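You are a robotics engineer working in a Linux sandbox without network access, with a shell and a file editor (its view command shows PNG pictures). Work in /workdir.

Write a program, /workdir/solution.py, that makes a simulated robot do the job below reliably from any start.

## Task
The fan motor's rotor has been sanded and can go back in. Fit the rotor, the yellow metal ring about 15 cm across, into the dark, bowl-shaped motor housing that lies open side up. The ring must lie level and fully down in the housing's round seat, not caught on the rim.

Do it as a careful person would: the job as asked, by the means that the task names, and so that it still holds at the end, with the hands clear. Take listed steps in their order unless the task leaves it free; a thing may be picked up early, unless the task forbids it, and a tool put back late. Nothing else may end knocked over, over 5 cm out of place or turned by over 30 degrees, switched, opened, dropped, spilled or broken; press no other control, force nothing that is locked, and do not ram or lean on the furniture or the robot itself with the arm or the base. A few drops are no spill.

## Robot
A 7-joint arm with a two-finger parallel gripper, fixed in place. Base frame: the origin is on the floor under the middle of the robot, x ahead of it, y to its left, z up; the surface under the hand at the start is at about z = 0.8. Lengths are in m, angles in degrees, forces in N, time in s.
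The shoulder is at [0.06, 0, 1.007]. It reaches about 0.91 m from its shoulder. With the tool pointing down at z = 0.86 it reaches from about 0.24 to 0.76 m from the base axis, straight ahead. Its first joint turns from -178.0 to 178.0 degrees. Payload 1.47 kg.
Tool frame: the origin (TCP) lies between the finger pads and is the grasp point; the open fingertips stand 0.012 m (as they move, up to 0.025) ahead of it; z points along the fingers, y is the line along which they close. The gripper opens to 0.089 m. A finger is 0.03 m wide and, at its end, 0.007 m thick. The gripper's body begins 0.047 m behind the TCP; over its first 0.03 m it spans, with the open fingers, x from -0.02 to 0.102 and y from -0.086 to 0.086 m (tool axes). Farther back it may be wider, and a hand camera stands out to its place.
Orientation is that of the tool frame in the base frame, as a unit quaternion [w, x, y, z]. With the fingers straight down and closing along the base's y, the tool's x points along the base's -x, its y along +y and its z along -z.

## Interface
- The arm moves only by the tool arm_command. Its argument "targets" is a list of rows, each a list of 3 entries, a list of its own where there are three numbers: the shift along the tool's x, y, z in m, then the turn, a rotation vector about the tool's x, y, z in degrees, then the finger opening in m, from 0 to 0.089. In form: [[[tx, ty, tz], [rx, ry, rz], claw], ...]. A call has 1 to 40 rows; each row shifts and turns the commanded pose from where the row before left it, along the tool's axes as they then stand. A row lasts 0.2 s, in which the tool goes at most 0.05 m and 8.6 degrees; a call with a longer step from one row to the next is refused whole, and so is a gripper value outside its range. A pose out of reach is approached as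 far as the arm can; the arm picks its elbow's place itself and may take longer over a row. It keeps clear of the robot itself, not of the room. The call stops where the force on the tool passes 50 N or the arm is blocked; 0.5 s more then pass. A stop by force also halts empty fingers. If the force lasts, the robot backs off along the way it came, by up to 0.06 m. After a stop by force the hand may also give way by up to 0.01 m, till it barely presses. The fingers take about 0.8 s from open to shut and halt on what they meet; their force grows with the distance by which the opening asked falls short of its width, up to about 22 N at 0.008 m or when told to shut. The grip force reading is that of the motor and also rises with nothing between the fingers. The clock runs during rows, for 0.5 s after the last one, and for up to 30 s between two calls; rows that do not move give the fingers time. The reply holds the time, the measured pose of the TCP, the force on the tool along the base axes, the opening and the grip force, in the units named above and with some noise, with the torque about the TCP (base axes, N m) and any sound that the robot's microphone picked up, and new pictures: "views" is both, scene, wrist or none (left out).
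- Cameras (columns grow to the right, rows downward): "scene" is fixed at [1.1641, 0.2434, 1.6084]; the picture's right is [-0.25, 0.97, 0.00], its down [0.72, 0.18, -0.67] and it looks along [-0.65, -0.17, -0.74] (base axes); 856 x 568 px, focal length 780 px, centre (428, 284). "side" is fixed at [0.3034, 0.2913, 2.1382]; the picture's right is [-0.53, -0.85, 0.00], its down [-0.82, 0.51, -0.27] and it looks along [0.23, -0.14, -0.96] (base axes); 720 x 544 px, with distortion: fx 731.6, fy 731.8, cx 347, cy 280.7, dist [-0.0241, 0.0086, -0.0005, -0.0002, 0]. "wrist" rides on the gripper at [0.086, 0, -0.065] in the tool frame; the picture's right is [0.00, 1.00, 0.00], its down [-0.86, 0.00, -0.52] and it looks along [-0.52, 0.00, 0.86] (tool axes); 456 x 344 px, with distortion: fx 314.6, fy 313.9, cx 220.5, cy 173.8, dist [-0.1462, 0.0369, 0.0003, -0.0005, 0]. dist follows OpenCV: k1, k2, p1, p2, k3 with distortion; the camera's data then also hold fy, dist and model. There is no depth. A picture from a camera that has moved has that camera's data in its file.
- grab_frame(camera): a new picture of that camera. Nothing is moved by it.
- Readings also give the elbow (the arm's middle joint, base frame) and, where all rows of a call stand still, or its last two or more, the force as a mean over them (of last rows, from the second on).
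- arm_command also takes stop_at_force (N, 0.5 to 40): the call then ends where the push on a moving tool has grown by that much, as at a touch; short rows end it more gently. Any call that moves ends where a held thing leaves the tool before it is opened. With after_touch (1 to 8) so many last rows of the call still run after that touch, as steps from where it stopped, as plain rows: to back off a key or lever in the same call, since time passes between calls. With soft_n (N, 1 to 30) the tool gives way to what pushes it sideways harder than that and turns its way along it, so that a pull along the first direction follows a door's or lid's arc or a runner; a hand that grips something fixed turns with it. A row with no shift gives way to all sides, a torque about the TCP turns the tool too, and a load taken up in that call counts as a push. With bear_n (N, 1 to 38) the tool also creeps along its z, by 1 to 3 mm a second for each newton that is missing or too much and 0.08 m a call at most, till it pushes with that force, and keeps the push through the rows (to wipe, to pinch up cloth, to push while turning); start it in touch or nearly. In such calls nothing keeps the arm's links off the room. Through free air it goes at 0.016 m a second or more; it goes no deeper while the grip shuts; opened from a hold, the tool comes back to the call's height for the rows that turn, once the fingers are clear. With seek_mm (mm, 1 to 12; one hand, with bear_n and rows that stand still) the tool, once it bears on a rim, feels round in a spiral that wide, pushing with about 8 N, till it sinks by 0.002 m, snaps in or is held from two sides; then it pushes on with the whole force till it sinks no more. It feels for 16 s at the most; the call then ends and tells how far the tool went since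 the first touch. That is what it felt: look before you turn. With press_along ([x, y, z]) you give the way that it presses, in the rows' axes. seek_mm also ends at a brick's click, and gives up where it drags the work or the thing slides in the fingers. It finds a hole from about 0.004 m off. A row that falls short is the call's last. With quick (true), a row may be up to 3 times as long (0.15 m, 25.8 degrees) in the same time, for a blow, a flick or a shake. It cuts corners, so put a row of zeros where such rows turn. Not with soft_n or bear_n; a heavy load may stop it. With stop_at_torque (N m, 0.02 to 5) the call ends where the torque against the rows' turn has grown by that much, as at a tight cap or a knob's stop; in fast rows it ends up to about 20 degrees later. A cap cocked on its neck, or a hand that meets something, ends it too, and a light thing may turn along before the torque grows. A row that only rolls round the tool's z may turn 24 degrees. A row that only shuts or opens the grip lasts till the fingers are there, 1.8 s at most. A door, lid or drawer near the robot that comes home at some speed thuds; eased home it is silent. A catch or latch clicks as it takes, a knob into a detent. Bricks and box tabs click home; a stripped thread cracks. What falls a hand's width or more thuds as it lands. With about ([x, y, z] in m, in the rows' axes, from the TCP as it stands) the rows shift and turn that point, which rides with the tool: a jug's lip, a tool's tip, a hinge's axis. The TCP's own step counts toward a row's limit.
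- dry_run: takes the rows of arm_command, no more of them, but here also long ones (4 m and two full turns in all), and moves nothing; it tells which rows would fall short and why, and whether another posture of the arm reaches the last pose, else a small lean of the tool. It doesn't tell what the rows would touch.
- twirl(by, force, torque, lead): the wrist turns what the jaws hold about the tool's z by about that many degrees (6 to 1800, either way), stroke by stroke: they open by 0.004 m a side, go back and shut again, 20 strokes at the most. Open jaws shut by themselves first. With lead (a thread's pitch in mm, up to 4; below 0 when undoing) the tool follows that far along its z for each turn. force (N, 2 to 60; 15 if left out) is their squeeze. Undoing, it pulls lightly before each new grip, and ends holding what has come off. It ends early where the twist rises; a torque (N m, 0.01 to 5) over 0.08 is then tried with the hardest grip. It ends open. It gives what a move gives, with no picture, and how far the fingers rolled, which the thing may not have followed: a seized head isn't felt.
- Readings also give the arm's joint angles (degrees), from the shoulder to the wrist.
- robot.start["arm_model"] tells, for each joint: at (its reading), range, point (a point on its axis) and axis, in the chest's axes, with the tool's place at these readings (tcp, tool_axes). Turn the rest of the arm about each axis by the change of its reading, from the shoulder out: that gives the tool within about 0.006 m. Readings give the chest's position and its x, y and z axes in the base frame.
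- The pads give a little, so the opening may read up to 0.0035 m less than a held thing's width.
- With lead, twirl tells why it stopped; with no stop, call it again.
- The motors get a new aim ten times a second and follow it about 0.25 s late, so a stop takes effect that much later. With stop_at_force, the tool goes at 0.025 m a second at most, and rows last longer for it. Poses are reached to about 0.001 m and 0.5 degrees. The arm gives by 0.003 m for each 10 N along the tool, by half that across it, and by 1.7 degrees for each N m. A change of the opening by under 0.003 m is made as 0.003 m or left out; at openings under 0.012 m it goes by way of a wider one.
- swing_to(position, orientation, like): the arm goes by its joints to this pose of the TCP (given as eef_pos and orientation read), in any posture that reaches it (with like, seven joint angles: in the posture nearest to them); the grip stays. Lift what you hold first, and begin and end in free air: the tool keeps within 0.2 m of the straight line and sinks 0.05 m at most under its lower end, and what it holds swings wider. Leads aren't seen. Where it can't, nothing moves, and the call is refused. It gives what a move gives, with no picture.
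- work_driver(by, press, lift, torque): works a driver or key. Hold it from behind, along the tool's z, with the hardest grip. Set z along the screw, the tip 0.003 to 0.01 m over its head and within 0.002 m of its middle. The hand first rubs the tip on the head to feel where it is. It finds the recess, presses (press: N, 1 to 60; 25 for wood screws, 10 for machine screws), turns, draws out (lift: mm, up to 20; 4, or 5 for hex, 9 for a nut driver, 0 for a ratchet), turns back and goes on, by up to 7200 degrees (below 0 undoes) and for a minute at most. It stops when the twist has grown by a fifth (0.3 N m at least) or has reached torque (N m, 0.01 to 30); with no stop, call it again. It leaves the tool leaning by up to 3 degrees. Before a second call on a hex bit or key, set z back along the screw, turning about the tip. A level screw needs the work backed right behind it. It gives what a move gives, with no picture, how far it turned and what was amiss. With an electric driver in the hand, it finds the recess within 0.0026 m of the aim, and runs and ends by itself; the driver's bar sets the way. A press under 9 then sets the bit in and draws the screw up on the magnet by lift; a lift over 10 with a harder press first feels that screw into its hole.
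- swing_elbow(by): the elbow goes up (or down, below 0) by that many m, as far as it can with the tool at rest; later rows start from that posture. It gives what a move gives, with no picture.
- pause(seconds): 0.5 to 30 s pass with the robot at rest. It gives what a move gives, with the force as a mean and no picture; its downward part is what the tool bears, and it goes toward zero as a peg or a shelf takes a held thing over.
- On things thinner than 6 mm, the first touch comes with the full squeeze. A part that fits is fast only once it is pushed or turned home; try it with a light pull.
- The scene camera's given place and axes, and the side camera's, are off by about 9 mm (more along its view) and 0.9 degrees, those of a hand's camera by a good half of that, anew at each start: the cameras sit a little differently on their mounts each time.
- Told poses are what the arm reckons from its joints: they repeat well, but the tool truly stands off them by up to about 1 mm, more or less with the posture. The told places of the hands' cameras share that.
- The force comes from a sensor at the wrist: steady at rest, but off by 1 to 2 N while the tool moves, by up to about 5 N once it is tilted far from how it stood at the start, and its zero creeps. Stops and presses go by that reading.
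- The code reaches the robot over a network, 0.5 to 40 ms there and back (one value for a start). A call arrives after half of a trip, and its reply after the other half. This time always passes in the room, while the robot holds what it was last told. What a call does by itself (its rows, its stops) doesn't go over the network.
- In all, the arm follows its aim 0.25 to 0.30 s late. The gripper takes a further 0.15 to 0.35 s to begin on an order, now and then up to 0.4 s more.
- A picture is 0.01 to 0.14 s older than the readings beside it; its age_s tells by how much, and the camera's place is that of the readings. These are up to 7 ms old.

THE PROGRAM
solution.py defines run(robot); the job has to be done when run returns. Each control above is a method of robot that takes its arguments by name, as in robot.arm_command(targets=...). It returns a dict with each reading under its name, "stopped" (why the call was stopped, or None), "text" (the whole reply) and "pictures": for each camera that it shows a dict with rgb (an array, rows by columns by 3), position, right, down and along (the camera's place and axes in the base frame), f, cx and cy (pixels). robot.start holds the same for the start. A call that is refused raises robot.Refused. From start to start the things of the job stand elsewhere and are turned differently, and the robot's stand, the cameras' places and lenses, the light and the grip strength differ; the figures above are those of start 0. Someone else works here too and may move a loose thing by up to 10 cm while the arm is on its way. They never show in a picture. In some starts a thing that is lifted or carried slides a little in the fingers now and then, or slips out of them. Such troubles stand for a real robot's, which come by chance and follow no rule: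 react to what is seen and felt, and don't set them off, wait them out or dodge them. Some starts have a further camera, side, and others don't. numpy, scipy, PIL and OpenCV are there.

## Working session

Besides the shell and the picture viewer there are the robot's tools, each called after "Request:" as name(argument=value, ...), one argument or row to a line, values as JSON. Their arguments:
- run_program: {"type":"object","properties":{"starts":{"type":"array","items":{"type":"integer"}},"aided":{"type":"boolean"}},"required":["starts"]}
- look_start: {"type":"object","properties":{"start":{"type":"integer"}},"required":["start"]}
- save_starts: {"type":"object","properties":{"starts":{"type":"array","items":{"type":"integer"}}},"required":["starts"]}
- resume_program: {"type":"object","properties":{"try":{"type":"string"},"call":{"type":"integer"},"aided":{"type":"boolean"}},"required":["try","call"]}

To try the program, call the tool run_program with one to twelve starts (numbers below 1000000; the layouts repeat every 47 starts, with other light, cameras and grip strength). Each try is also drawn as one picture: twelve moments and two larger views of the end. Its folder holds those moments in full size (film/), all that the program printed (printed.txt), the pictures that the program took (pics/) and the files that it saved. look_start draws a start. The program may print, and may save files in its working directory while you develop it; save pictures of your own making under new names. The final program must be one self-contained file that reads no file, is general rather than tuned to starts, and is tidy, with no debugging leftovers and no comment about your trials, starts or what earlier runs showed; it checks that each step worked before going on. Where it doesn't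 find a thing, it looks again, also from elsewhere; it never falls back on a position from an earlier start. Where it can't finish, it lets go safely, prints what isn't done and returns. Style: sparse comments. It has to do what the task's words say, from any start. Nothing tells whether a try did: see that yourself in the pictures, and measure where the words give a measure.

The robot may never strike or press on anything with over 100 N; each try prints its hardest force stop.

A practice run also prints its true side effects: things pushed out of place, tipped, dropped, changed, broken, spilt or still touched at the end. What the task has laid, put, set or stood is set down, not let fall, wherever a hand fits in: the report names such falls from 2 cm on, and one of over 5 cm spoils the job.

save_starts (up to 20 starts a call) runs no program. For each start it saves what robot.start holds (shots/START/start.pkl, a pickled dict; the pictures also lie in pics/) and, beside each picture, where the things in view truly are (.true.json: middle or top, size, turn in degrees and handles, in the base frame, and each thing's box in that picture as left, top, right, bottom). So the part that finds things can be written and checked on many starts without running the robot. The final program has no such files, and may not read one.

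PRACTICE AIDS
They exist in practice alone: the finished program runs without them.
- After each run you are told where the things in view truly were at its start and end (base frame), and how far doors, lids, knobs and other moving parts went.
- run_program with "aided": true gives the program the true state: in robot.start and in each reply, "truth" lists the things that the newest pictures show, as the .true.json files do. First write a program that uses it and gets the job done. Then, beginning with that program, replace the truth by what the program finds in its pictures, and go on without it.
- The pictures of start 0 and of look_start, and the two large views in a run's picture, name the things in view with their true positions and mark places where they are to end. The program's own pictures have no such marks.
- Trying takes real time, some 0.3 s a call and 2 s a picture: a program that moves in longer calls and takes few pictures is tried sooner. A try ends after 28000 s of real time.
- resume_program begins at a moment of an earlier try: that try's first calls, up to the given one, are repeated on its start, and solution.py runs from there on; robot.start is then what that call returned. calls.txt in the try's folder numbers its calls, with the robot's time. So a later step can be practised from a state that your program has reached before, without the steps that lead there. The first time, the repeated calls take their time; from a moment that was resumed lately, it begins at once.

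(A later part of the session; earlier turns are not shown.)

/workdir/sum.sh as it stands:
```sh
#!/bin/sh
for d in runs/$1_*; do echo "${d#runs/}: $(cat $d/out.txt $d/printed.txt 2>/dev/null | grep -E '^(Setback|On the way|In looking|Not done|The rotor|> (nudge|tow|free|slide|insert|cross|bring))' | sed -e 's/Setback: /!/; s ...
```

View /workdir/runs/047_start157/film.png

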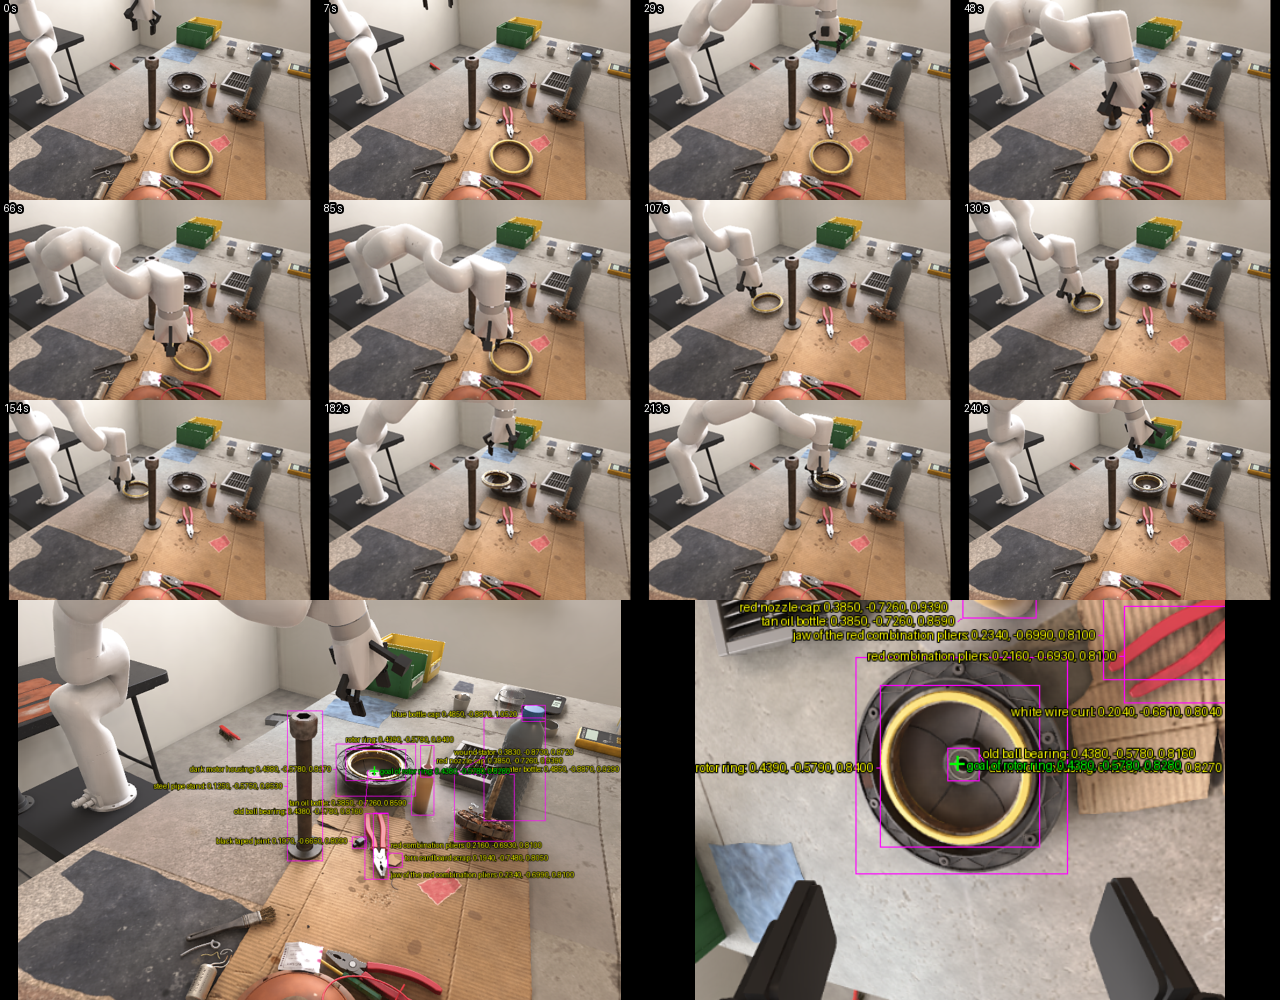

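Request:
run_program(
  starts=[2011,7342,15873,48220,93517,210044,333331,456789,600613,742001,868686,999983],
)

```text
start 2011: the program ran to its end; ended at 118 s after 66 calls; force stops 0; side effects: none; picture: runs/048_start2011/film.png
truly, at the start (base frame, m): rotor ring middle [0.001, -0.787, 0.815], turned 0.0 degrees; rotor seat of the housing top [0.388, -0.576, 0.828], turned 0.0 degrees; steel pipe stand middle [0.075, -0.576, 0.953], turned 0.0 degrees; old dusting brush middle [-0.155, -0.58, 0.806], turned -38.0 degrees; knotted cable stub middle [-0.215, -0.568, 0.804], turned 0.0 degrees; yellow wire offcut middle [-0.212, -0.59, 0.801], turned 0.0 degrees; tangled white offcut middle [-0.196, -0.605, 0.801], turned 0.0 degrees; capacitor lead middle [-0.218, -0.61, 0.806]; capacitor lead middle [-0.215, -0.617, 0.805]; old silver capacitor middle [-0.261, -0.619, 0.813], turned -69.0 degrees; torn foil wrapper middle [-0.142, -0.716, 0.813], its own corners [[-0.154, -0.757, 0.82], [-0.103, -0.733, 0.806], [-0.13, -0.676, 0.804], [-0.181, -0.7, 0.816]], 100% lying open; black taped joint middle [0.147, -0.665, 0.809], turned -15.0 degrees; white wire curl middle [0.154, -0.681, 0.804], turned 0.0 degrees
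truly, at the end (base frame, m): rotor ring middle [0.389, -0.579, 0.84], turned 4.0 degrees; rotor seat of the housing top [0.388, -0.578, 0.828], turned 0.0 degrees; red nozzle cap middle [0.335, -0.726, 0.939], turned 0.0 degrees; dark motor housing middle [0.388, -0.578, 0.827], turned 0.0 degrees; tan oil bottle middle [0.335, -0.726, 0.859], turned 0.0 degrees; steel pipe stand middle [0.075, -0.576, 0.953], turned 0.0 degrees; old ball bearing middle [0.388, -0.578, 0.816], turned 0.0 degrees; red combination pliers middle [0.166, -0.693, 0.81], turned -148.0 degrees; jaw of the red combination pliers middle [0.184, -0.699, 0.81], turned to 0.0 degrees (shut 0.0, open 32.0); black taped joint middle [0.147, -0.665, 0.809], turned -15.0 degrees; white wire curl middle [0.154, -0.681, 0.804], turned 0.0 degrees; blue bottle cap middle [0.435, -0.887, 1.052], turned 0.0 degrees; torn cardboard scrap middle [0.144, -0.748, 0.805], turned 0.0 degrees; dark grey water bottle middle [0.435, -0.887, 0.929], turned 0.0 degrees; wound stator middle [0.333, -0.873, 0.872], turned -14.0 degrees; red stator lead middle [0.302, -0.891, 0.863]
truly, parts that move: jaw of the red combination pliers turns from 0 (shut) to 32 (open) degrees: -0 at the start, -0 to -0 on the way, 0 at the end; jaw of the old red pliers turns from 0 (shut) to 32 (open) degrees: 0 at the start, 0 to 0 on the way, 0 at the end
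The rotor lies level and fully down in the housing's seat.

start 7342: the program ran to its end; ended at 359 s after 226 calls; force stops 0; side effects: none; picture: runs/048_start7342/film.png
truly, at the start (base frame, m): rotor ring middle [0.051, -0.787, 0.815], turned 0.0 degrees; rotor seat of the housing top [0.438, -0.576, 0.828], turned 0.0 degrees; steel pipe stand middle [0.125, -0.576, 0.953], turned 0.0 degrees; black taped joint middle [0.197, -0.665, 0.809], turned -15.0 degrees; red combination pliers middle [0.216, -0.693, 0.81], turned -148.0 degrees; white wire curl middle [0.204, -0.681, 0.804], turned 0.0 degrees; red nozzle cap middle [0.385, -0.726, 0.939], turned 0.0 degrees; jaw of the red combination pliers middle [0.234, -0.699, 0.81], turned to -0.0 degrees (shut 0.0, open 32.0); dark motor housing middle [0.438, -0.576, 0.827], turned 0.0 degrees; old ball bearing middle [0.438, -0.576, 0.816], turned 0.0 degrees; bare copper offcut middle [0.176, -0.708, 0.804], turned 0.0 degrees; tan oil bottle middle [0.385, -0.726, 0.859], turned 0.0 degrees; torn cardboard scrap middle [0.194, -0.748, 0.805], turned 0.0 degrees; brown wire offcut middle [0.146, -0.774, 0.804], turned 0.0 degrees; old dusting brush middle [-0.105, -0.58, 0.806], turned -38.0 degrees
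truly, at the end (base frame, m): rotor ring middle [0.44, -0.587, 0.84], turned -6.0 degrees; rotor seat of the housing top [0.44, -0.586, 0.828], turned 1.0 degrees; red nozzle cap middle [0.385, -0.726, 0.939], turned 0.0 degrees; tan oil bottle middle [0.385, -0.726, 0.859], turned 0.0 degrees; dark motor housing middle [0.44, -0.586, 0.827], turned 1.0 degrees; old ball bearing middle [0.44, -0.586, 0.816], turned 1.0 degrees; steel pipe stand middle [0.125, -0.575, 0.953], turned 0.0 degrees; red combination pliers middle [0.216, -0.693, 0.81], turned -148.0 degrees; jaw of the red combination pliers middle [0.234, -0.699, 0.81], turned to 0.0 degrees (shut 0.0, open 32.0); black taped joint middle [0.197, -0.665, 0.809], turned -15.0 degrees; blue bottle cap middle [0.485, -0.887, 1.052], turned 0.0 degrees; black stator lead middle [0.365, -0.845, 0.856]; torn cardboard scrap middle [0.194, -0.748, 0.805], turned 0.0 degrees; dark grey water bottle middle [0.485, -0.887, 0.929], turned 0.0 degrees; wound stator middle [0.383, -0.873, 0.872], turned -14.0 degrees; red stator lead middle [0.352, -0.891, 0.863]
truly, parts that move: jaw of the red combination pliers turns from 0 (shut) to 32 (open) degrees: -0 at the start, -0 to -0 on the way, 0 at the end; jaw of the old red pliers turns from 0 (shut) to 32 (open) degrees: 0 at the start, 0 to 0 on the way, 0 at the end
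Setback: the ring slipped out of the fingers.
Setback: the ring slipped out of the fingers.
Setback: the ring slipped out of the fingers.
The rotor lies level and fully down in the housing's seat.

start 15873: the program ran to its end; ended at 121 s after 67 calls; force stops 0; side effects: none; picture: runs/048_start15873/film.png
truly, at the start (base frame, m): rotor ring middle [0.051, -0.787, 0.815], turned 0.0 degrees; rotor seat of the housing top [0.438, -0.576, 0.828], turned 0.0 degrees; steel pipe stand middle [0.125, -0.576, 0.953], turned 0.0 degrees; old dusting brush middle [-0.105, -0.58, 0.806], turned -38.0 degrees; black taped joint middle [0.197, -0.665, 0.809], turned -15.0 degrees; knotted cable stub middle [-0.165, -0.568, 0.804], turned 0.0 degrees; white wire curl middle [0.204, -0.681, 0.804], turned 0.0 degrees; yellow wire offcut middle [-0.162, -0.59, 0.801], turned 0.0 degrees; red combination pliers middle [0.216, -0.693, 0.81], turned -148.0 degrees; capacitor lead middle [-0.168, -0.61, 0.806]; capacitor lead middle [-0.165, -0.617, 0.805]; jaw of the red combination pliers middle [0.234, -0.699, 0.81], turned to -0.0 degrees (shut 0.0, open 32.0); torn foil wrapper middle [-0.092, -0.716, 0.813], its own corners [[-0.104, -0.757, 0.82], [-0.053, -0.733, 0.806], [-0.08, -0.676, 0.804], [-0.131, -0.7, 0.816]], 100% lying open; old silver capacitor middle [-0.211, -0.619, 0.813], turned -69.0 degrees; torn cardboard scrap middle [0.194, -0.748, 0.805], turned 0.0 degrees; brown wire offcut middle [0.146, -0.774, 0.804], turned 0.0 degrees
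truly, at the end (base frame, m): rotor ring middle [0.438, -0.581, 0.84], turned 3.0 degrees; rotor seat of the housing top [0.438, -0.58, 0.828], turned 1.0 degrees; red nozzle cap middle [0.385, -0.726, 0.939], turned 0.0 degrees; tan oil bottle middle [0.385, -0.726, 0.859], turned 0.0 degrees; dark motor housing middle [0.438, -0.58, 0.827], turned 1.0 degrees; steel pipe stand middle [0.125, -0.576, 0.953], turned 0.0 degrees; old ball bearing middle [0.438, -0.58, 0.816], turned 1.0 degrees; red combination pliers middle [0.216, -0.693, 0.81], turned -148.0 degrees; jaw of the red combination pliers middle [0.234, -0.699, 0.81], turned to 0.0 degrees (shut 0.0, open 32.0); black taped joint middle [0.197, -0.665, 0.809], turned -15.0 degrees; white wire curl middle [0.204, -0.681, 0.804], turned 0.0 degrees; blue bottle cap middle [0.485, -0.887, 1.052], turned 0.0 degrees; black stator lead middle [0.365, -0.845, 0.856]; torn cardboard scrap middle [0.194, -0.748, 0.805], turned 0.0 degrees; dark grey water bottle middle [0.485, -0.887, 0.929], turned 0.0 degrees; wound stator middle [0.383, -0.873, 0.872], turned -14.0 degrees
truly, parts that move: jaw of the red combination pliers turns from 0 (shut) to 32 (open) degrees: -0 at the start, -0 to -0 on the way, 0 at the end; jaw of the old red pliers turns from 0 (shut) to 32 (open) degrees: 0 at the start, 0 to 0 on the way, 0 at the end
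The rotor lies level and fully down in the housing's seat.

start 48220: the program ran to its end; ended at 150 s after 82 calls; force stops 0; side effects: none; picture: runs/048_start48220/film.png
truly, at the start (base frame, m): rotor ring middle [0.001, -0.787, 0.815], turned 0.0 degrees; rotor seat of the housing top [0.388, -0.576, 0.828], turned 0.0 degrees; steel pipe stand middle [0.075, -0.576, 0.953], turned 0.0 degrees; old dusting brush middle [-0.155, -0.58, 0.806], turned -38.0 degrees; black taped joint middle [0.147, -0.665, 0.809], turned -15.0 degrees; white wire curl middle [0.154, -0.681, 0.804], turned 0.0 degrees; knotted cable stub middle [-0.215, -0.568, 0.804], turned 0.0 degrees; red combination pliers middle [0.166, -0.693, 0.81], turned -148.0 degrees; tangled white offcut middle [-0.196, -0.605, 0.801], turned 0.0 degrees; yellow wire offcut middle [-0.212, -0.59, 0.801], turned 0.0 degrees; jaw of the red combination pliers middle [0.184, -0.699, 0.81], turned to -0.0 degrees (shut 0.0, open 32.0); capacitor lead middle [-0.218, -0.61, 0.806]
truly, at the end (base frame, m): rotor ring middle [0.389, -0.579, 0.84], turned -7.0 degrees; rotor seat of the housing top [0.389, -0.578, 0.828], turned 0.0 degrees; red nozzle cap middle [0.335, -0.726, 0.939], turned 0.0 degrees; dark motor housing middle [0.389, -0.578, 0.827], turned 0.0 degrees; tan oil bottle middle [0.335, -0.726, 0.859], turned 0.0 degrees; steel pipe stand middle [0.075, -0.576, 0.953], turned 0.0 degrees; old ball bearing middle [0.389, -0.578, 0.816], turned 0.0 degrees; red combination pliers middle [0.166, -0.693, 0.81], turned -148.0 degrees; jaw of the red combination pliers middle [0.184, -0.699, 0.81], turned to 0.0 degrees (shut 0.0, open 32.0); black taped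 joint middle [0.147, -0.665, 0.809], turned -15.0 degrees; white wire curl middle [0.154, -0.681, 0.804], turned 0.0 degrees; blue bottle cap middle [0.435, -0.887, 1.052], turned 0.0 degrees; black stator lead middle [0.315, -0.845, 0.856]; torn cardboard scrap middle [0.144, -0.748, 0.805], turned 0.0 degrees; dark grey water bottle middle [0.435, -0.887, 0.929], turned 0.0 degrees; wound stator middle [0.333, -0.873, 0.872], turned -14.0 degrees
truly, parts that move: jaw of the red combination pliers turns from 0 (shut) to 32 (open) degrees: -0 at the start, -0 to -0 on the way, 0 at the end; jaw of the old red pliers turns from 0 (shut) to 32 (open) degrees: 0 at the start, 0 to 0 on the way, 0 at the end
Setback: the ring slid in the fingers.
The rotor lies level and fully down in the housing's seat.

start 93517: the program ran to its end; ended at 176 s after 102 calls; force stops 0; side effects: none; picture: runs/048_start93517/film.png
truly, at the start (base frame, m): rotor ring middle [0.051, -0.787, 0.815], turned 0.0 degrees; rotor seat of the housing top [0.438, -0.576, 0.828], turned 0.0 degrees; steel pipe stand middle [0.125, -0.576, 0.953], turned 0.0 degrees; old dusting brush middle [-0.105, -0.58, 0.806], turned -38.0 degrees; knotted cable stub middle [-0.165, -0.568, 0.804], turned 0.0 degrees; capacitor lead middle [-0.168, -0.61, 0.806]; capacitor lead middle [-0.165, -0.617, 0.805]; old silver capacitor middle [-0.211, -0.619, 0.813], turned -69.0 degrees; black taped joint middle [0.197, -0.665, 0.809], turned -15.0 degrees; torn foil wrapper middle [-0.092, -0.716, 0.813], its own corners [[-0.104, -0.757, 0.82], [-0.053, -0.733, 0.806], [-0.08, -0.676, 0.804], [-0.131, -0.7, 0.816]], 100% lying open; white wire curl middle [0.204,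 -0.681, 0.804], turned 0.0 degrees; red combination pliers middle [0.216, -0.693, 0.81], turned -148.0 degrees; slotted blade screw middle [-0.109, -0.755, 0.817], turned 0.0 degrees; jaw of the red combination pliers middle [0.234, -0.699, 0.81], turned to -0.0 degrees (shut 0.0, open 32.0); slotted blade screw middle [-0.234, -0.695, 0.817], turned 0.0 degrees; thin green wire middle [-0.304, -0.599, 0.801]
truly, at the end (base frame, m): rotor ring middle [0.438, -0.581, 0.84], turned 10.0 degrees; rotor seat of the housing top [0.439, -0.58, 0.828], turned 0.0 degrees; red nozzle cap middle [0.385, -0.726, 0.939], turned 0.0 degrees; tan oil bottle middle [0.385, -0.726, 0.859], turned 0.0 degrees; dark motor housing middle [0.439, -0.58, 0.827], turned 0.0 degrees; steel pipe stand middle [0.125, -0.576, 0.953], turned 0.0 degrees; old ball bearing middle [0.439, -0.58, 0.816], turned 0.0 degrees; red combination pliers middle [0.216, -0.693, 0.81], turned -148.0 degrees; jaw of the red combination pliers middle [0.234, -0.699, 0.81], turned to -0.0 degrees (shut 0.0, open 32.0); black taped joint middle [0.197, -0.665, 0.809], turned -15.0 degrees; white wire curl middle [0.204, -0.681, 0.804], turned 0.0 degrees; blue bottle cap middle [0.485, -0.887, 1.052], turned 0.0 degrees; black stator lead middle [0.365, -0.845, 0.856]; torn cardboard scrap middle [0.194, -0.748, 0.805], turned 0.0 degrees; dark grey water bottle middle [0.485, -0.887, 0.929], turned 0.0 degrees; wound stator middle [0.383, -0.873, 0.872], turned -14.0 degrees
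truly, parts that move: jaw of the red combination pliers turns from 0 (shut) to 32 (open) degrees: -0 at the start, -0 to -0 on the way, -0 at the end; jaw of the old red pliers turns from 0 (shut) to 32 (open) degrees: 0 at the start, 0 to 0 on the way, -0 at the end
Setback: the ring slipped out of the fingers.
Setback: the ring slid in the fingers.
The rotor lies level and fully down in the housing's seat.

start 210044: the program ran to its end; ended at 119 s after 66 calls; force stops 0; side effects: none; picture: runs/048_start210044/film.png
truly, at the start (base frame, m): rotor ring middle [0.051, -0.787, 0.815], turned 0.0 degrees; rotor seat of the housing top [0.438, -0.576, 0.828], turned 0.0 degrees
truly, at the end (base frame, m): rotor ring middle [0.438, -0.579, 0.84], turned 10.0 degrees; rotor seat of the housing top [0.438, -0.577, 0.828], turned 0.0 degrees; red nozzle cap middle [0.385, -0.726, 0.939], turned 0.0 degrees; tan oil bottle middle [0.385, -0.726, 0.859], turned 0.0 degrees; dark motor housing middle [0.438, -0.577, 0.827], turned 0.0 degrees; steel pipe stand middle [0.125, -0.576, 0.953], turned 0.0 degrees; old ball bearing middle [0.438, -0.577, 0.816], turned 0.0 degrees; red combination pliers middle [0.216, -0.693, 0.81], turned -148.0 degrees; jaw of the red combination pliers middle [0.234, -0.699, 0.81], turned to 0.0 degrees (shut 0.0, open 32.0); black taped joint middle [0.197, -0.665, 0.809], turned -15.0 degrees; white wire curl middle [0.204, -0.681, 0.804], turned 0.0 degrees; blue bottle cap middle [0.485, -0.887, 1.052], turned 0.0 degrees; black stator lead middle [0.365, -0.845, 0.856]; torn cardboard scrap middle [0.194, -0.748, 0.805], turned 0.0 degrees; dark grey water bottle middle [0.485, -0.887, 0.929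], turned 0.0 degrees; wound stator middle [0.383, -0.873, 0.872], turned -14.0 degrees
truly, parts that move: jaw of the red combination pliers turns from 0 (shut) to 32 (open) degrees: -0 at the start, -0 to -0 on the way, 0 at the end; jaw of the old red pliers turns from 0 (shut) to 32 (open) degrees: 0 at the start, 0 to 0 on the way, 0 at the end
The rotor lies level and fully down in the housing's seat.

start 333331: the program ran to its end; ended at 121 s after 66 calls; force stops 0; side effects: none; picture: runs/048_start333331/film.png
truly, at the start (base frame, m): rotor ring middle [0.051, -0.787, 0.815], turned 0.0 degrees; rotor seat of the housing top [0.438, -0.576, 0.828], turned 0.0 degrees; dark motor housing middle [0.438, -0.576, 0.827], turned 0.0 degrees; old ball bearing middle [0.438, -0.576, 0.816], turned 0.0 degrees; steel pipe stand middle [0.125, -0.576, 0.953], turned 0.0 degrees
truly, at the end (base frame, m): rotor ring middle [0.44, -0.579, 0.84], turned 4.0 degrees; rotor seat of the housing top [0.439, -0.578, 0.828], turned 0.0 degrees; red nozzle cap middle [0.385, -0.726, 0.939], turned 0.0 degrees; tan oil bottle middle [0.385, -0.726, 0.859], turned 0.0 degrees; dark motor housing middle [0.439, -0.578, 0.827], turned 0.0 degrees; old ball bearing middle [0.439, -0.578, 0.816], turned 0.0 degrees; steel pipe stand middle [0.125, -0.576, 0.953], turned 0.0 degrees; red combination pliers middle [0.216, -0.693, 0.81], turned -148.0 degrees; jaw of the red combination pliers middle [0.234, -0.699, 0.81], turned to 0.0 degrees (shut 0.0, open 32.0); black taped joint middle [0.197, -0.665, 0.809], turned -15.0 degrees; white wire curl middle [0.204, -0.681, 0.804], turned 0.0 degrees; blue bottle cap middle [0.485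, -0.887, 1.052], turned 0.0 degrees; black stator lead middle [0.365, -0.845, 0.856]; torn cardboard scrap middle [0.194, -0.748, 0.805], turned 0.0 degrees; dark grey water bottle middle [0.485, -0.887, 0.929], turned 0.0 degrees; wound stator middle [0.383, -0.873, 0.872], turned -14.0 degrees
truly, parts that move: jaw of the red combination pliers turns from 0 (shut) to 32 (open) degrees: -0 at the start, -0 to -0 on the way, 0 at the end; jaw of the old red pliers turns from 0 (shut) to 32 (open) degrees: 0 at the start, 0 to 0 on the way, 0 at the end
The rotor lies level and fully down in the housing's seat.

start 456789: the program ran to its end; ended at 115 s after 65 calls; force stops 0; side effects: none; picture: runs/048_start456789/film.png
truly, at the start (base frame, m): rotor ring middle [0.001, -0.787, 0.815], turned 0.0 degrees; rotor seat of the housing top [0.388, -0.576, 0.828], turned 0.0 degrees; steel pipe stand middle [0.075, -0.576, 0.953], turned 0.0 degrees; old dusting brush middle [-0.155, -0.58, 0.806], turned -38.0 degrees; knotted cable stub middle [-0.215, -0.568, 0.804], turned 0.0 degrees; black taped joint middle [0.147, -0.665, 0.809], turned -15.0 degrees; tangled white offcut middle [-0.196, -0.605, 0.801], turned 0.0 degrees; yellow wire offcut middle [-0.212, -0.59, 0.801], turned 0.0 degrees; capacitor lead middle [-0.218, -0.61, 0.806]
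truly, at the end (base frame, m): rotor ring middle [0.389, -0.579, 0.84], turned 4.0 degrees; rotor seat of the housing top [0.389, -0.578, 0.828], turned 0.0 degrees; red nozzle cap middle [0.335, -0.726, 0.939], turned 0.0 degrees; dark motor housing middle [0.389, -0.578, 0.827], turned 0.0 degrees; tan oil bottle middle [0.335, -0.726, 0.859], turned 0.0 degrees; steel pipe stand middle [0.075, -0.576, 0.953], turned 0.0 degrees; old ball bearing middle [0.389, -0.578, 0.816], turned 0.0 degrees; red combination pliers middle [0.166, -0.693, 0.81], turned -148.0 degrees; jaw of the red combination pliers middle [0.184, -0.699, 0.81], turned to 0.0 degrees (shut 0.0, open 32.0); black taped joint middle [0.147, -0.665, 0.809], turned -15.0 degrees; white wire curl middle [0.154, -0.681, 0.804], turned 0.0 degrees; blue bottle cap middle [0.435, -0.887, 1.052], turned 0.0 degrees; black stator lead middle [0.315, -0.845, 0.856]; torn cardboard scrap middle [0.144, -0.748, 0.805], turned 0.0 degrees; dark grey water bottle middle [0.435, -0.887, 0.929], turned 0.0 degrees; wound stator middle [0.333, -0.873, 0.872], turned -14.0 degrees
truly, parts that move: jaw of the red combination pliers turns from 0 (shut) to 32 (open) degrees: -0 at the start, -0 to -0 on the way, 0 at the end; jaw of the old red pliers turns from 0 (shut) to 32 (open) degrees: 0 at the start, 0 to 0 on the way, 0 at the end
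The rotor lies level and fully down in the housing's seat.

start 600613: the program ran to its end; ended at 121 s after 65 calls; force stops 0; side effects: none; picture: runs/048_start600613/film.png
truly, at the start (base frame, m): rotor ring middle [0.787, -0.049, 0.815], turned 90.0 degrees; rotor seat of the housing top [0.576, 0.338, 0.828], turned 90.0 degrees; steel pipe stand middle [0.576, 0.025, 0.953], turned 90.0 degrees; black taped joint middle [0.665, 0.097, 0.809], turned 75.0 degrees; old dusting brush middle [0.58, -0.205, 0.806], turned 52.0 degrees; white wire curl middle [0.681, 0.104, 0.804], turned 90.0 degrees; red combination pliers middle [0.693, 0.116, 0.81], turned -58.0 degrees; jaw of the red combination pliers middle [0.699, 0.134, 0.81], turned to -0.0 degrees (shut 0.0, open 32.0); knotted cable stub middle [0.568, -0.265, 0.804], turned 90.0 degrees
truly, at the end (base frame, m): rotor ring middle [0.578, 0.339, 0.84], turned 92.0 degrees; rotor seat of the housing top [0.577, 0.339, 0.828], turned 90.0 degrees; red nozzle cap middle [0.726, 0.285, 0.939], turned 90.0 degrees; tan oil bottle middle [0.726, 0.285, 0.859], turned 90.0 degrees; dark motor housing middle [0.577, 0.339, 0.827], turned 90.0 degrees; steel pipe stand middle [0.576, 0.025, 0.953], turned 90.0 degrees; old ball bearing middle [0.577, 0.339, 0.816], turned 90.0 degrees; red combination pliers middle [0.693, 0.116, 0.81], turned -58.0 degrees; jaw of the red combination pliers middle [0.699, 0.134, 0.81], turned to -0.0 degrees (shut 0.0, open 32.0); black taped joint middle [0.665, 0.097, 0.809], turned 75.0 degrees; white wire curl middle [0.681, 0.104, 0.804], turned 90.0 degrees; blue bottle cap middle [0.887, 0.385, 1.052], turned 90.0 degrees;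 torn cardboard scrap middle [0.748, 0.094, 0.805], turned 90.0 degrees; dark grey water bottle middle [0.887, 0.385, 0.929], turned 90.0 degrees; wound stator middle [0.873, 0.283, 0.872], turned 76.0 degrees; red stator lead middle [0.891, 0.252, 0.863]
truly, parts that move: jaw of the red combination pliers turns from 0 (shut) to 32 (open) degrees: -0 at the start, -0 to -0 on the way, -0 at the end; jaw of the old red pliers turns from 0 (shut) to 32 (open) degrees: 0 at the start, 0 to 0 on the way, 0 at the end
The rotor lies level and fully down in the housing's seat.

start 742001: the program ran to its end; ended at 168 s after 97 calls; force stops 0; side effects: none; picture: runs/048_start742001/film.png
truly, at the start (base frame, m): rotor ring middle [0.787, -0.049, 0.815], turned 90.0 degrees; rotor seat of the housing top [0.576, 0.338, 0.828], turned 90.0 degrees; steel pipe stand middle [0.576, 0.025, 0.953], turned 90.0 degrees; old dusting brush middle [0.58, -0.205, 0.806], turned 52.0 degrees; knotted cable stub middle [0.568, -0.265, 0.804], turned 90.0 degrees; tangled white offcut middle [0.605, -0.246, 0.801], turned 90.0 degrees; yellow wire offcut middle [0.59, -0.262, 0.801], turned 90.0 degrees; capacitor lead middle [0.61, -0.268, 0.806]; capacitor lead middle [0.617, -0.265, 0.805]; black taped joint middle [0.665, 0.097, 0.809], turned 75.0 degrees; old silver capacitor middle [0.619, -0.31, 0.813], turned 21.0 degrees
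truly, at the end (base frame, m): rotor ring middle [0.579, 0.339, 0.84], turned 100.0 degrees; rotor seat of the housing top [0.578, 0.339, 0.828], turned 90.0 degrees; red nozzle cap middle [0.726, 0.285, 0.939], turned 90.0 degrees; tan oil bottle middle [0.726, 0.285, 0.859], turned 90.0 degrees; dark motor housing middle [0.578, 0.339, 0.827], turned 90.0 degrees; old ball bearing middle [0.578, 0.339, 0.816], turned 90.0 degrees; steel pipe stand middle [0.576, 0.025, 0.953], turned 90.0 degrees; red combination pliers middle [0.693, 0.117, 0.81], turned -58.0 degrees; jaw of the red combination pliers middle [0.699, 0.134, 0.81], turned to 0.0 degrees (shut 0.0, open 32.0); black taped joint middle [0.665, 0.097, 0.809], turned 75.0 degrees; white wire curl middle [0.681, 0.104, 0.804], turned 90.0 degrees; black stator lead middle [0.845, 0.265, 0.856]; torn cardboard scrap middle [0.748, 0.094, 0.805], turned 90.0 degrees; dark grey water bottle middle [0.886, 0.385, 0.929], turned 90.0 degrees; wound stator middle [0.873, 0.283, 0.872], turned 76.0 degrees; red stator lead middle [0.891, 0.253, 0.863]
truly, parts that move: jaw of the red combination pliers turns from 0 (shut) to 32 (open) degrees: -0 at the start, -0 to -0 on the way, 0 at the end; jaw of the old red pliers turns from 0 (shut) to 32 (open) degrees: 0 at the start, 0 to 0 on the way, 0 at the end
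Setback: the ring slid in the fingers.
Setback: the ring is no longer where it was seen.
The rotor lies level and fully down in the housing's seat.

start 868686: the program ran to its end; ended at 229 s after 127 calls; force stops 0; side effects: none; picture: runs/048_start868686/film.png
truly, at the start (base frame, m): rotor ring middle [0.001, -0.787, 0.815], turned 0.0 degrees; rotor seat of the housing top [0.388, -0.576, 0.828], turned 0.0 degrees; steel pipe stand middle [0.075, -0.576, 0.953], turned 0.0 degrees; old dusting brush middle [-0.155, -0.58, 0.806], turned -38.0 degrees; knotted cable stub middle [-0.215, -0.568, 0.804], turned 0.0 degrees; yellow wire offcut middle [-0.212, -0.59, 0.801], turned 0.0 degrees; tangled white offcut middle [-0.196, -0.605, 0.801], turned 0.0 degrees; capacitor lead middle [-0.218, -0.61, 0.806]; capacitor lead middle [-0.215, -0.617, 0.805]; old silver capacitor middle [-0.261, -0.619, 0.813], turned -69.0 degrees; torn foil wrapper middle [-0.142, -0.716, 0.813], its own corners [[-0.154, -0.757, 0.82], [-0.103, -0.733, 0.806], [-0.13, -0.676, 0.804], [-0.181, -0.7, 0.816]], 100% lying open; small hub screw middle [-0.237, -0.756, 0.863], turned 0.0 degrees; slotted blade screw middle [-0.284, -0.695, 0.817], turned 0.0 degrees; thin green wire middle [-0.354, -0.599, 0.801]; slotted blade screw middle [-0.159, -0.755, 0.817], turned 0.0 degrees; round hub plate middle [-0.247, -0.778, 0.863], turned 0.0 degrees
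truly, at the end (base frame, m): rotor ring middle [0.391, -0.582, 0.84], turned 161.0 degrees; rotor seat of the housing top [0.39, -0.58, 0.828], turned 0.0 degrees; red nozzle cap middle [0.335, -0.726, 0.939], turned 0.0 degrees; tan oil bottle middle [0.335, -0.726, 0.859], turned 0.0 degrees; dark motor housing middle [0.39, -0.58, 0.827], turned 0.0 degrees; steel pipe stand middle [0.075, -0.575, 0.953], turned 0.0 degrees; old ball bearing middle [0.39, -0.58, 0.816], turned 0.0 degrees; red combination pliers middle [0.166, -0.693, 0.81], turned -148.0 degrees; jaw of the red combination pliers middle [0.184, -0.699, 0.81], turned to 0.0 degrees (shut 0.0, open 32.0); black taped joint middle [0.147, -0.665, 0.809], turned -15.0 degrees; white wire curl middle [0.154, -0.681, 0.804], turned 0.0 degrees; blue bottle cap middle [0.435, -0.887, 1.052], turned 0.0 degrees; black stator lead middle [0.315, -0.845, 0.856]; torn cardboard scrap middle [0.144, -0.748, 0.805], turned 0.0 degrees; dark grey water bottle middle [0.435, -0.887, 0.929], turned 0.0 degrees; wound stator middle [0.333, -0.873, 0.872], turned -15.0 degrees
truly, parts that move: jaw of the red combination pliers turns from 0 (shut) to 32 (open) degrees: -0 at the start, -0 to -0 on the way, 0 at the end; jaw of the old red pliers turns from 0 (shut) to 32 (open) degrees: 0 at the start, 0 to 0 on the way, 0 at the end
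Setback: the ring slid in the fingers.
Setback: the ring slid in the fingers.
The rotor lies level and fully down in the housing's seat.

start 999983: the program ran to its end; ended at 237 s after 126 calls; force stops 0; side effects: none; picture: runs/048_start999983/film.png
truly, at the start (base frame, m): rotor ring middle [0.001, -0.787, 0.815], turned 0.0 degrees; rotor seat of the housing top [0.388, -0.576, 0.828], turned 0.0 degrees; dark motor housing middle [0.388, -0.576, 0.827], turned 0.0 degrees; old ball bearing middle [0.388, -0.576, 0.816], turned 0.0 degrees; steel pipe stand middle [0.075, -0.576, 0.953], turned 0.0 degrees
truly, at the end (base frame, m): rotor ring middle [0.39, -0.582, 0.84], turned -174.0 degrees; rotor seat of the housing top [0.389, -0.58, 0.828], turned 1.0 degrees; red nozzle cap middle [0.335, -0.726, 0.939], turned 0.0 degrees; tan oil bottle middle [0.335, -0.726, 0.859], turned 0.0 degrees; dark motor housing middle [0.389, -0.58, 0.827], turned 1.0 degrees; old ball bearing middle [0.389, -0.58, 0.816], turned 1.0 degrees; steel pipe stand middle [0.075, -0.576, 0.953], turned 0.0 degrees; red combination pliers middle [0.166, -0.693, 0.81], turned -148.0 degrees; jaw of the red combination pliers middle [0.184, -0.699, 0.81], turned to 0.0 degrees (shut 0.0, open 32.0); black taped joint middle [0.147, -0.665, 0.809], turned -15.0 degrees; white wire curl middle [0.154, -0.681, 0.804], turned 0.0 degrees; blue bottle cap middle [0.435, -0.887, 1.052], turned 0.0 degrees; black stator lead middle [0.315, -0.845, 0.856]; torn cardboard scrap middle [0.144, -0.748, 0.805], turned 0.0 degrees; dark grey water bottle middle [0.435, -0.887, 0.929], turned 0.0 degrees; wound stator middle [0.333, -0.873, 0.872], turned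 -14.0 degrees
truly, parts that move: jaw of the red combination pliers turns from 0 (shut) to 32 (open) degrees: -0 at the start, -0 to -0 on the way, 0 at the end; jaw of the old red pliers turns from 0 (shut) to 32 (open) degrees: 0 at the start, 0 to 0 on the way, 0 at the end
Setback: the ring slid in the fingers.
Setback: the ring slid in the fingers.
The rotor lies level and fully down in the housing's seat.
```

```bash
cd /workdir && ./sum.sh 048; cmp solution.py /tmp/final_candidate2.py
```

```text
048_start15873: OK 
048_start2011: OK 
048_start210044: OK 
048_start333331: OK 
048_start456789: OK 
048_start48220: !slid in. OK 
048_start600613: OK 
048_start7342: !slipped out of. !slipped out of. !slipped out of. OK 
048_start742001: !slid in. !is no longer where it was seen. OK 
048_start868686: !slid in. !slid in. OK 
048_start93517: !slipped out of. !slid in. OK 
048_start999983: !slid in. !slid in. OK 
```

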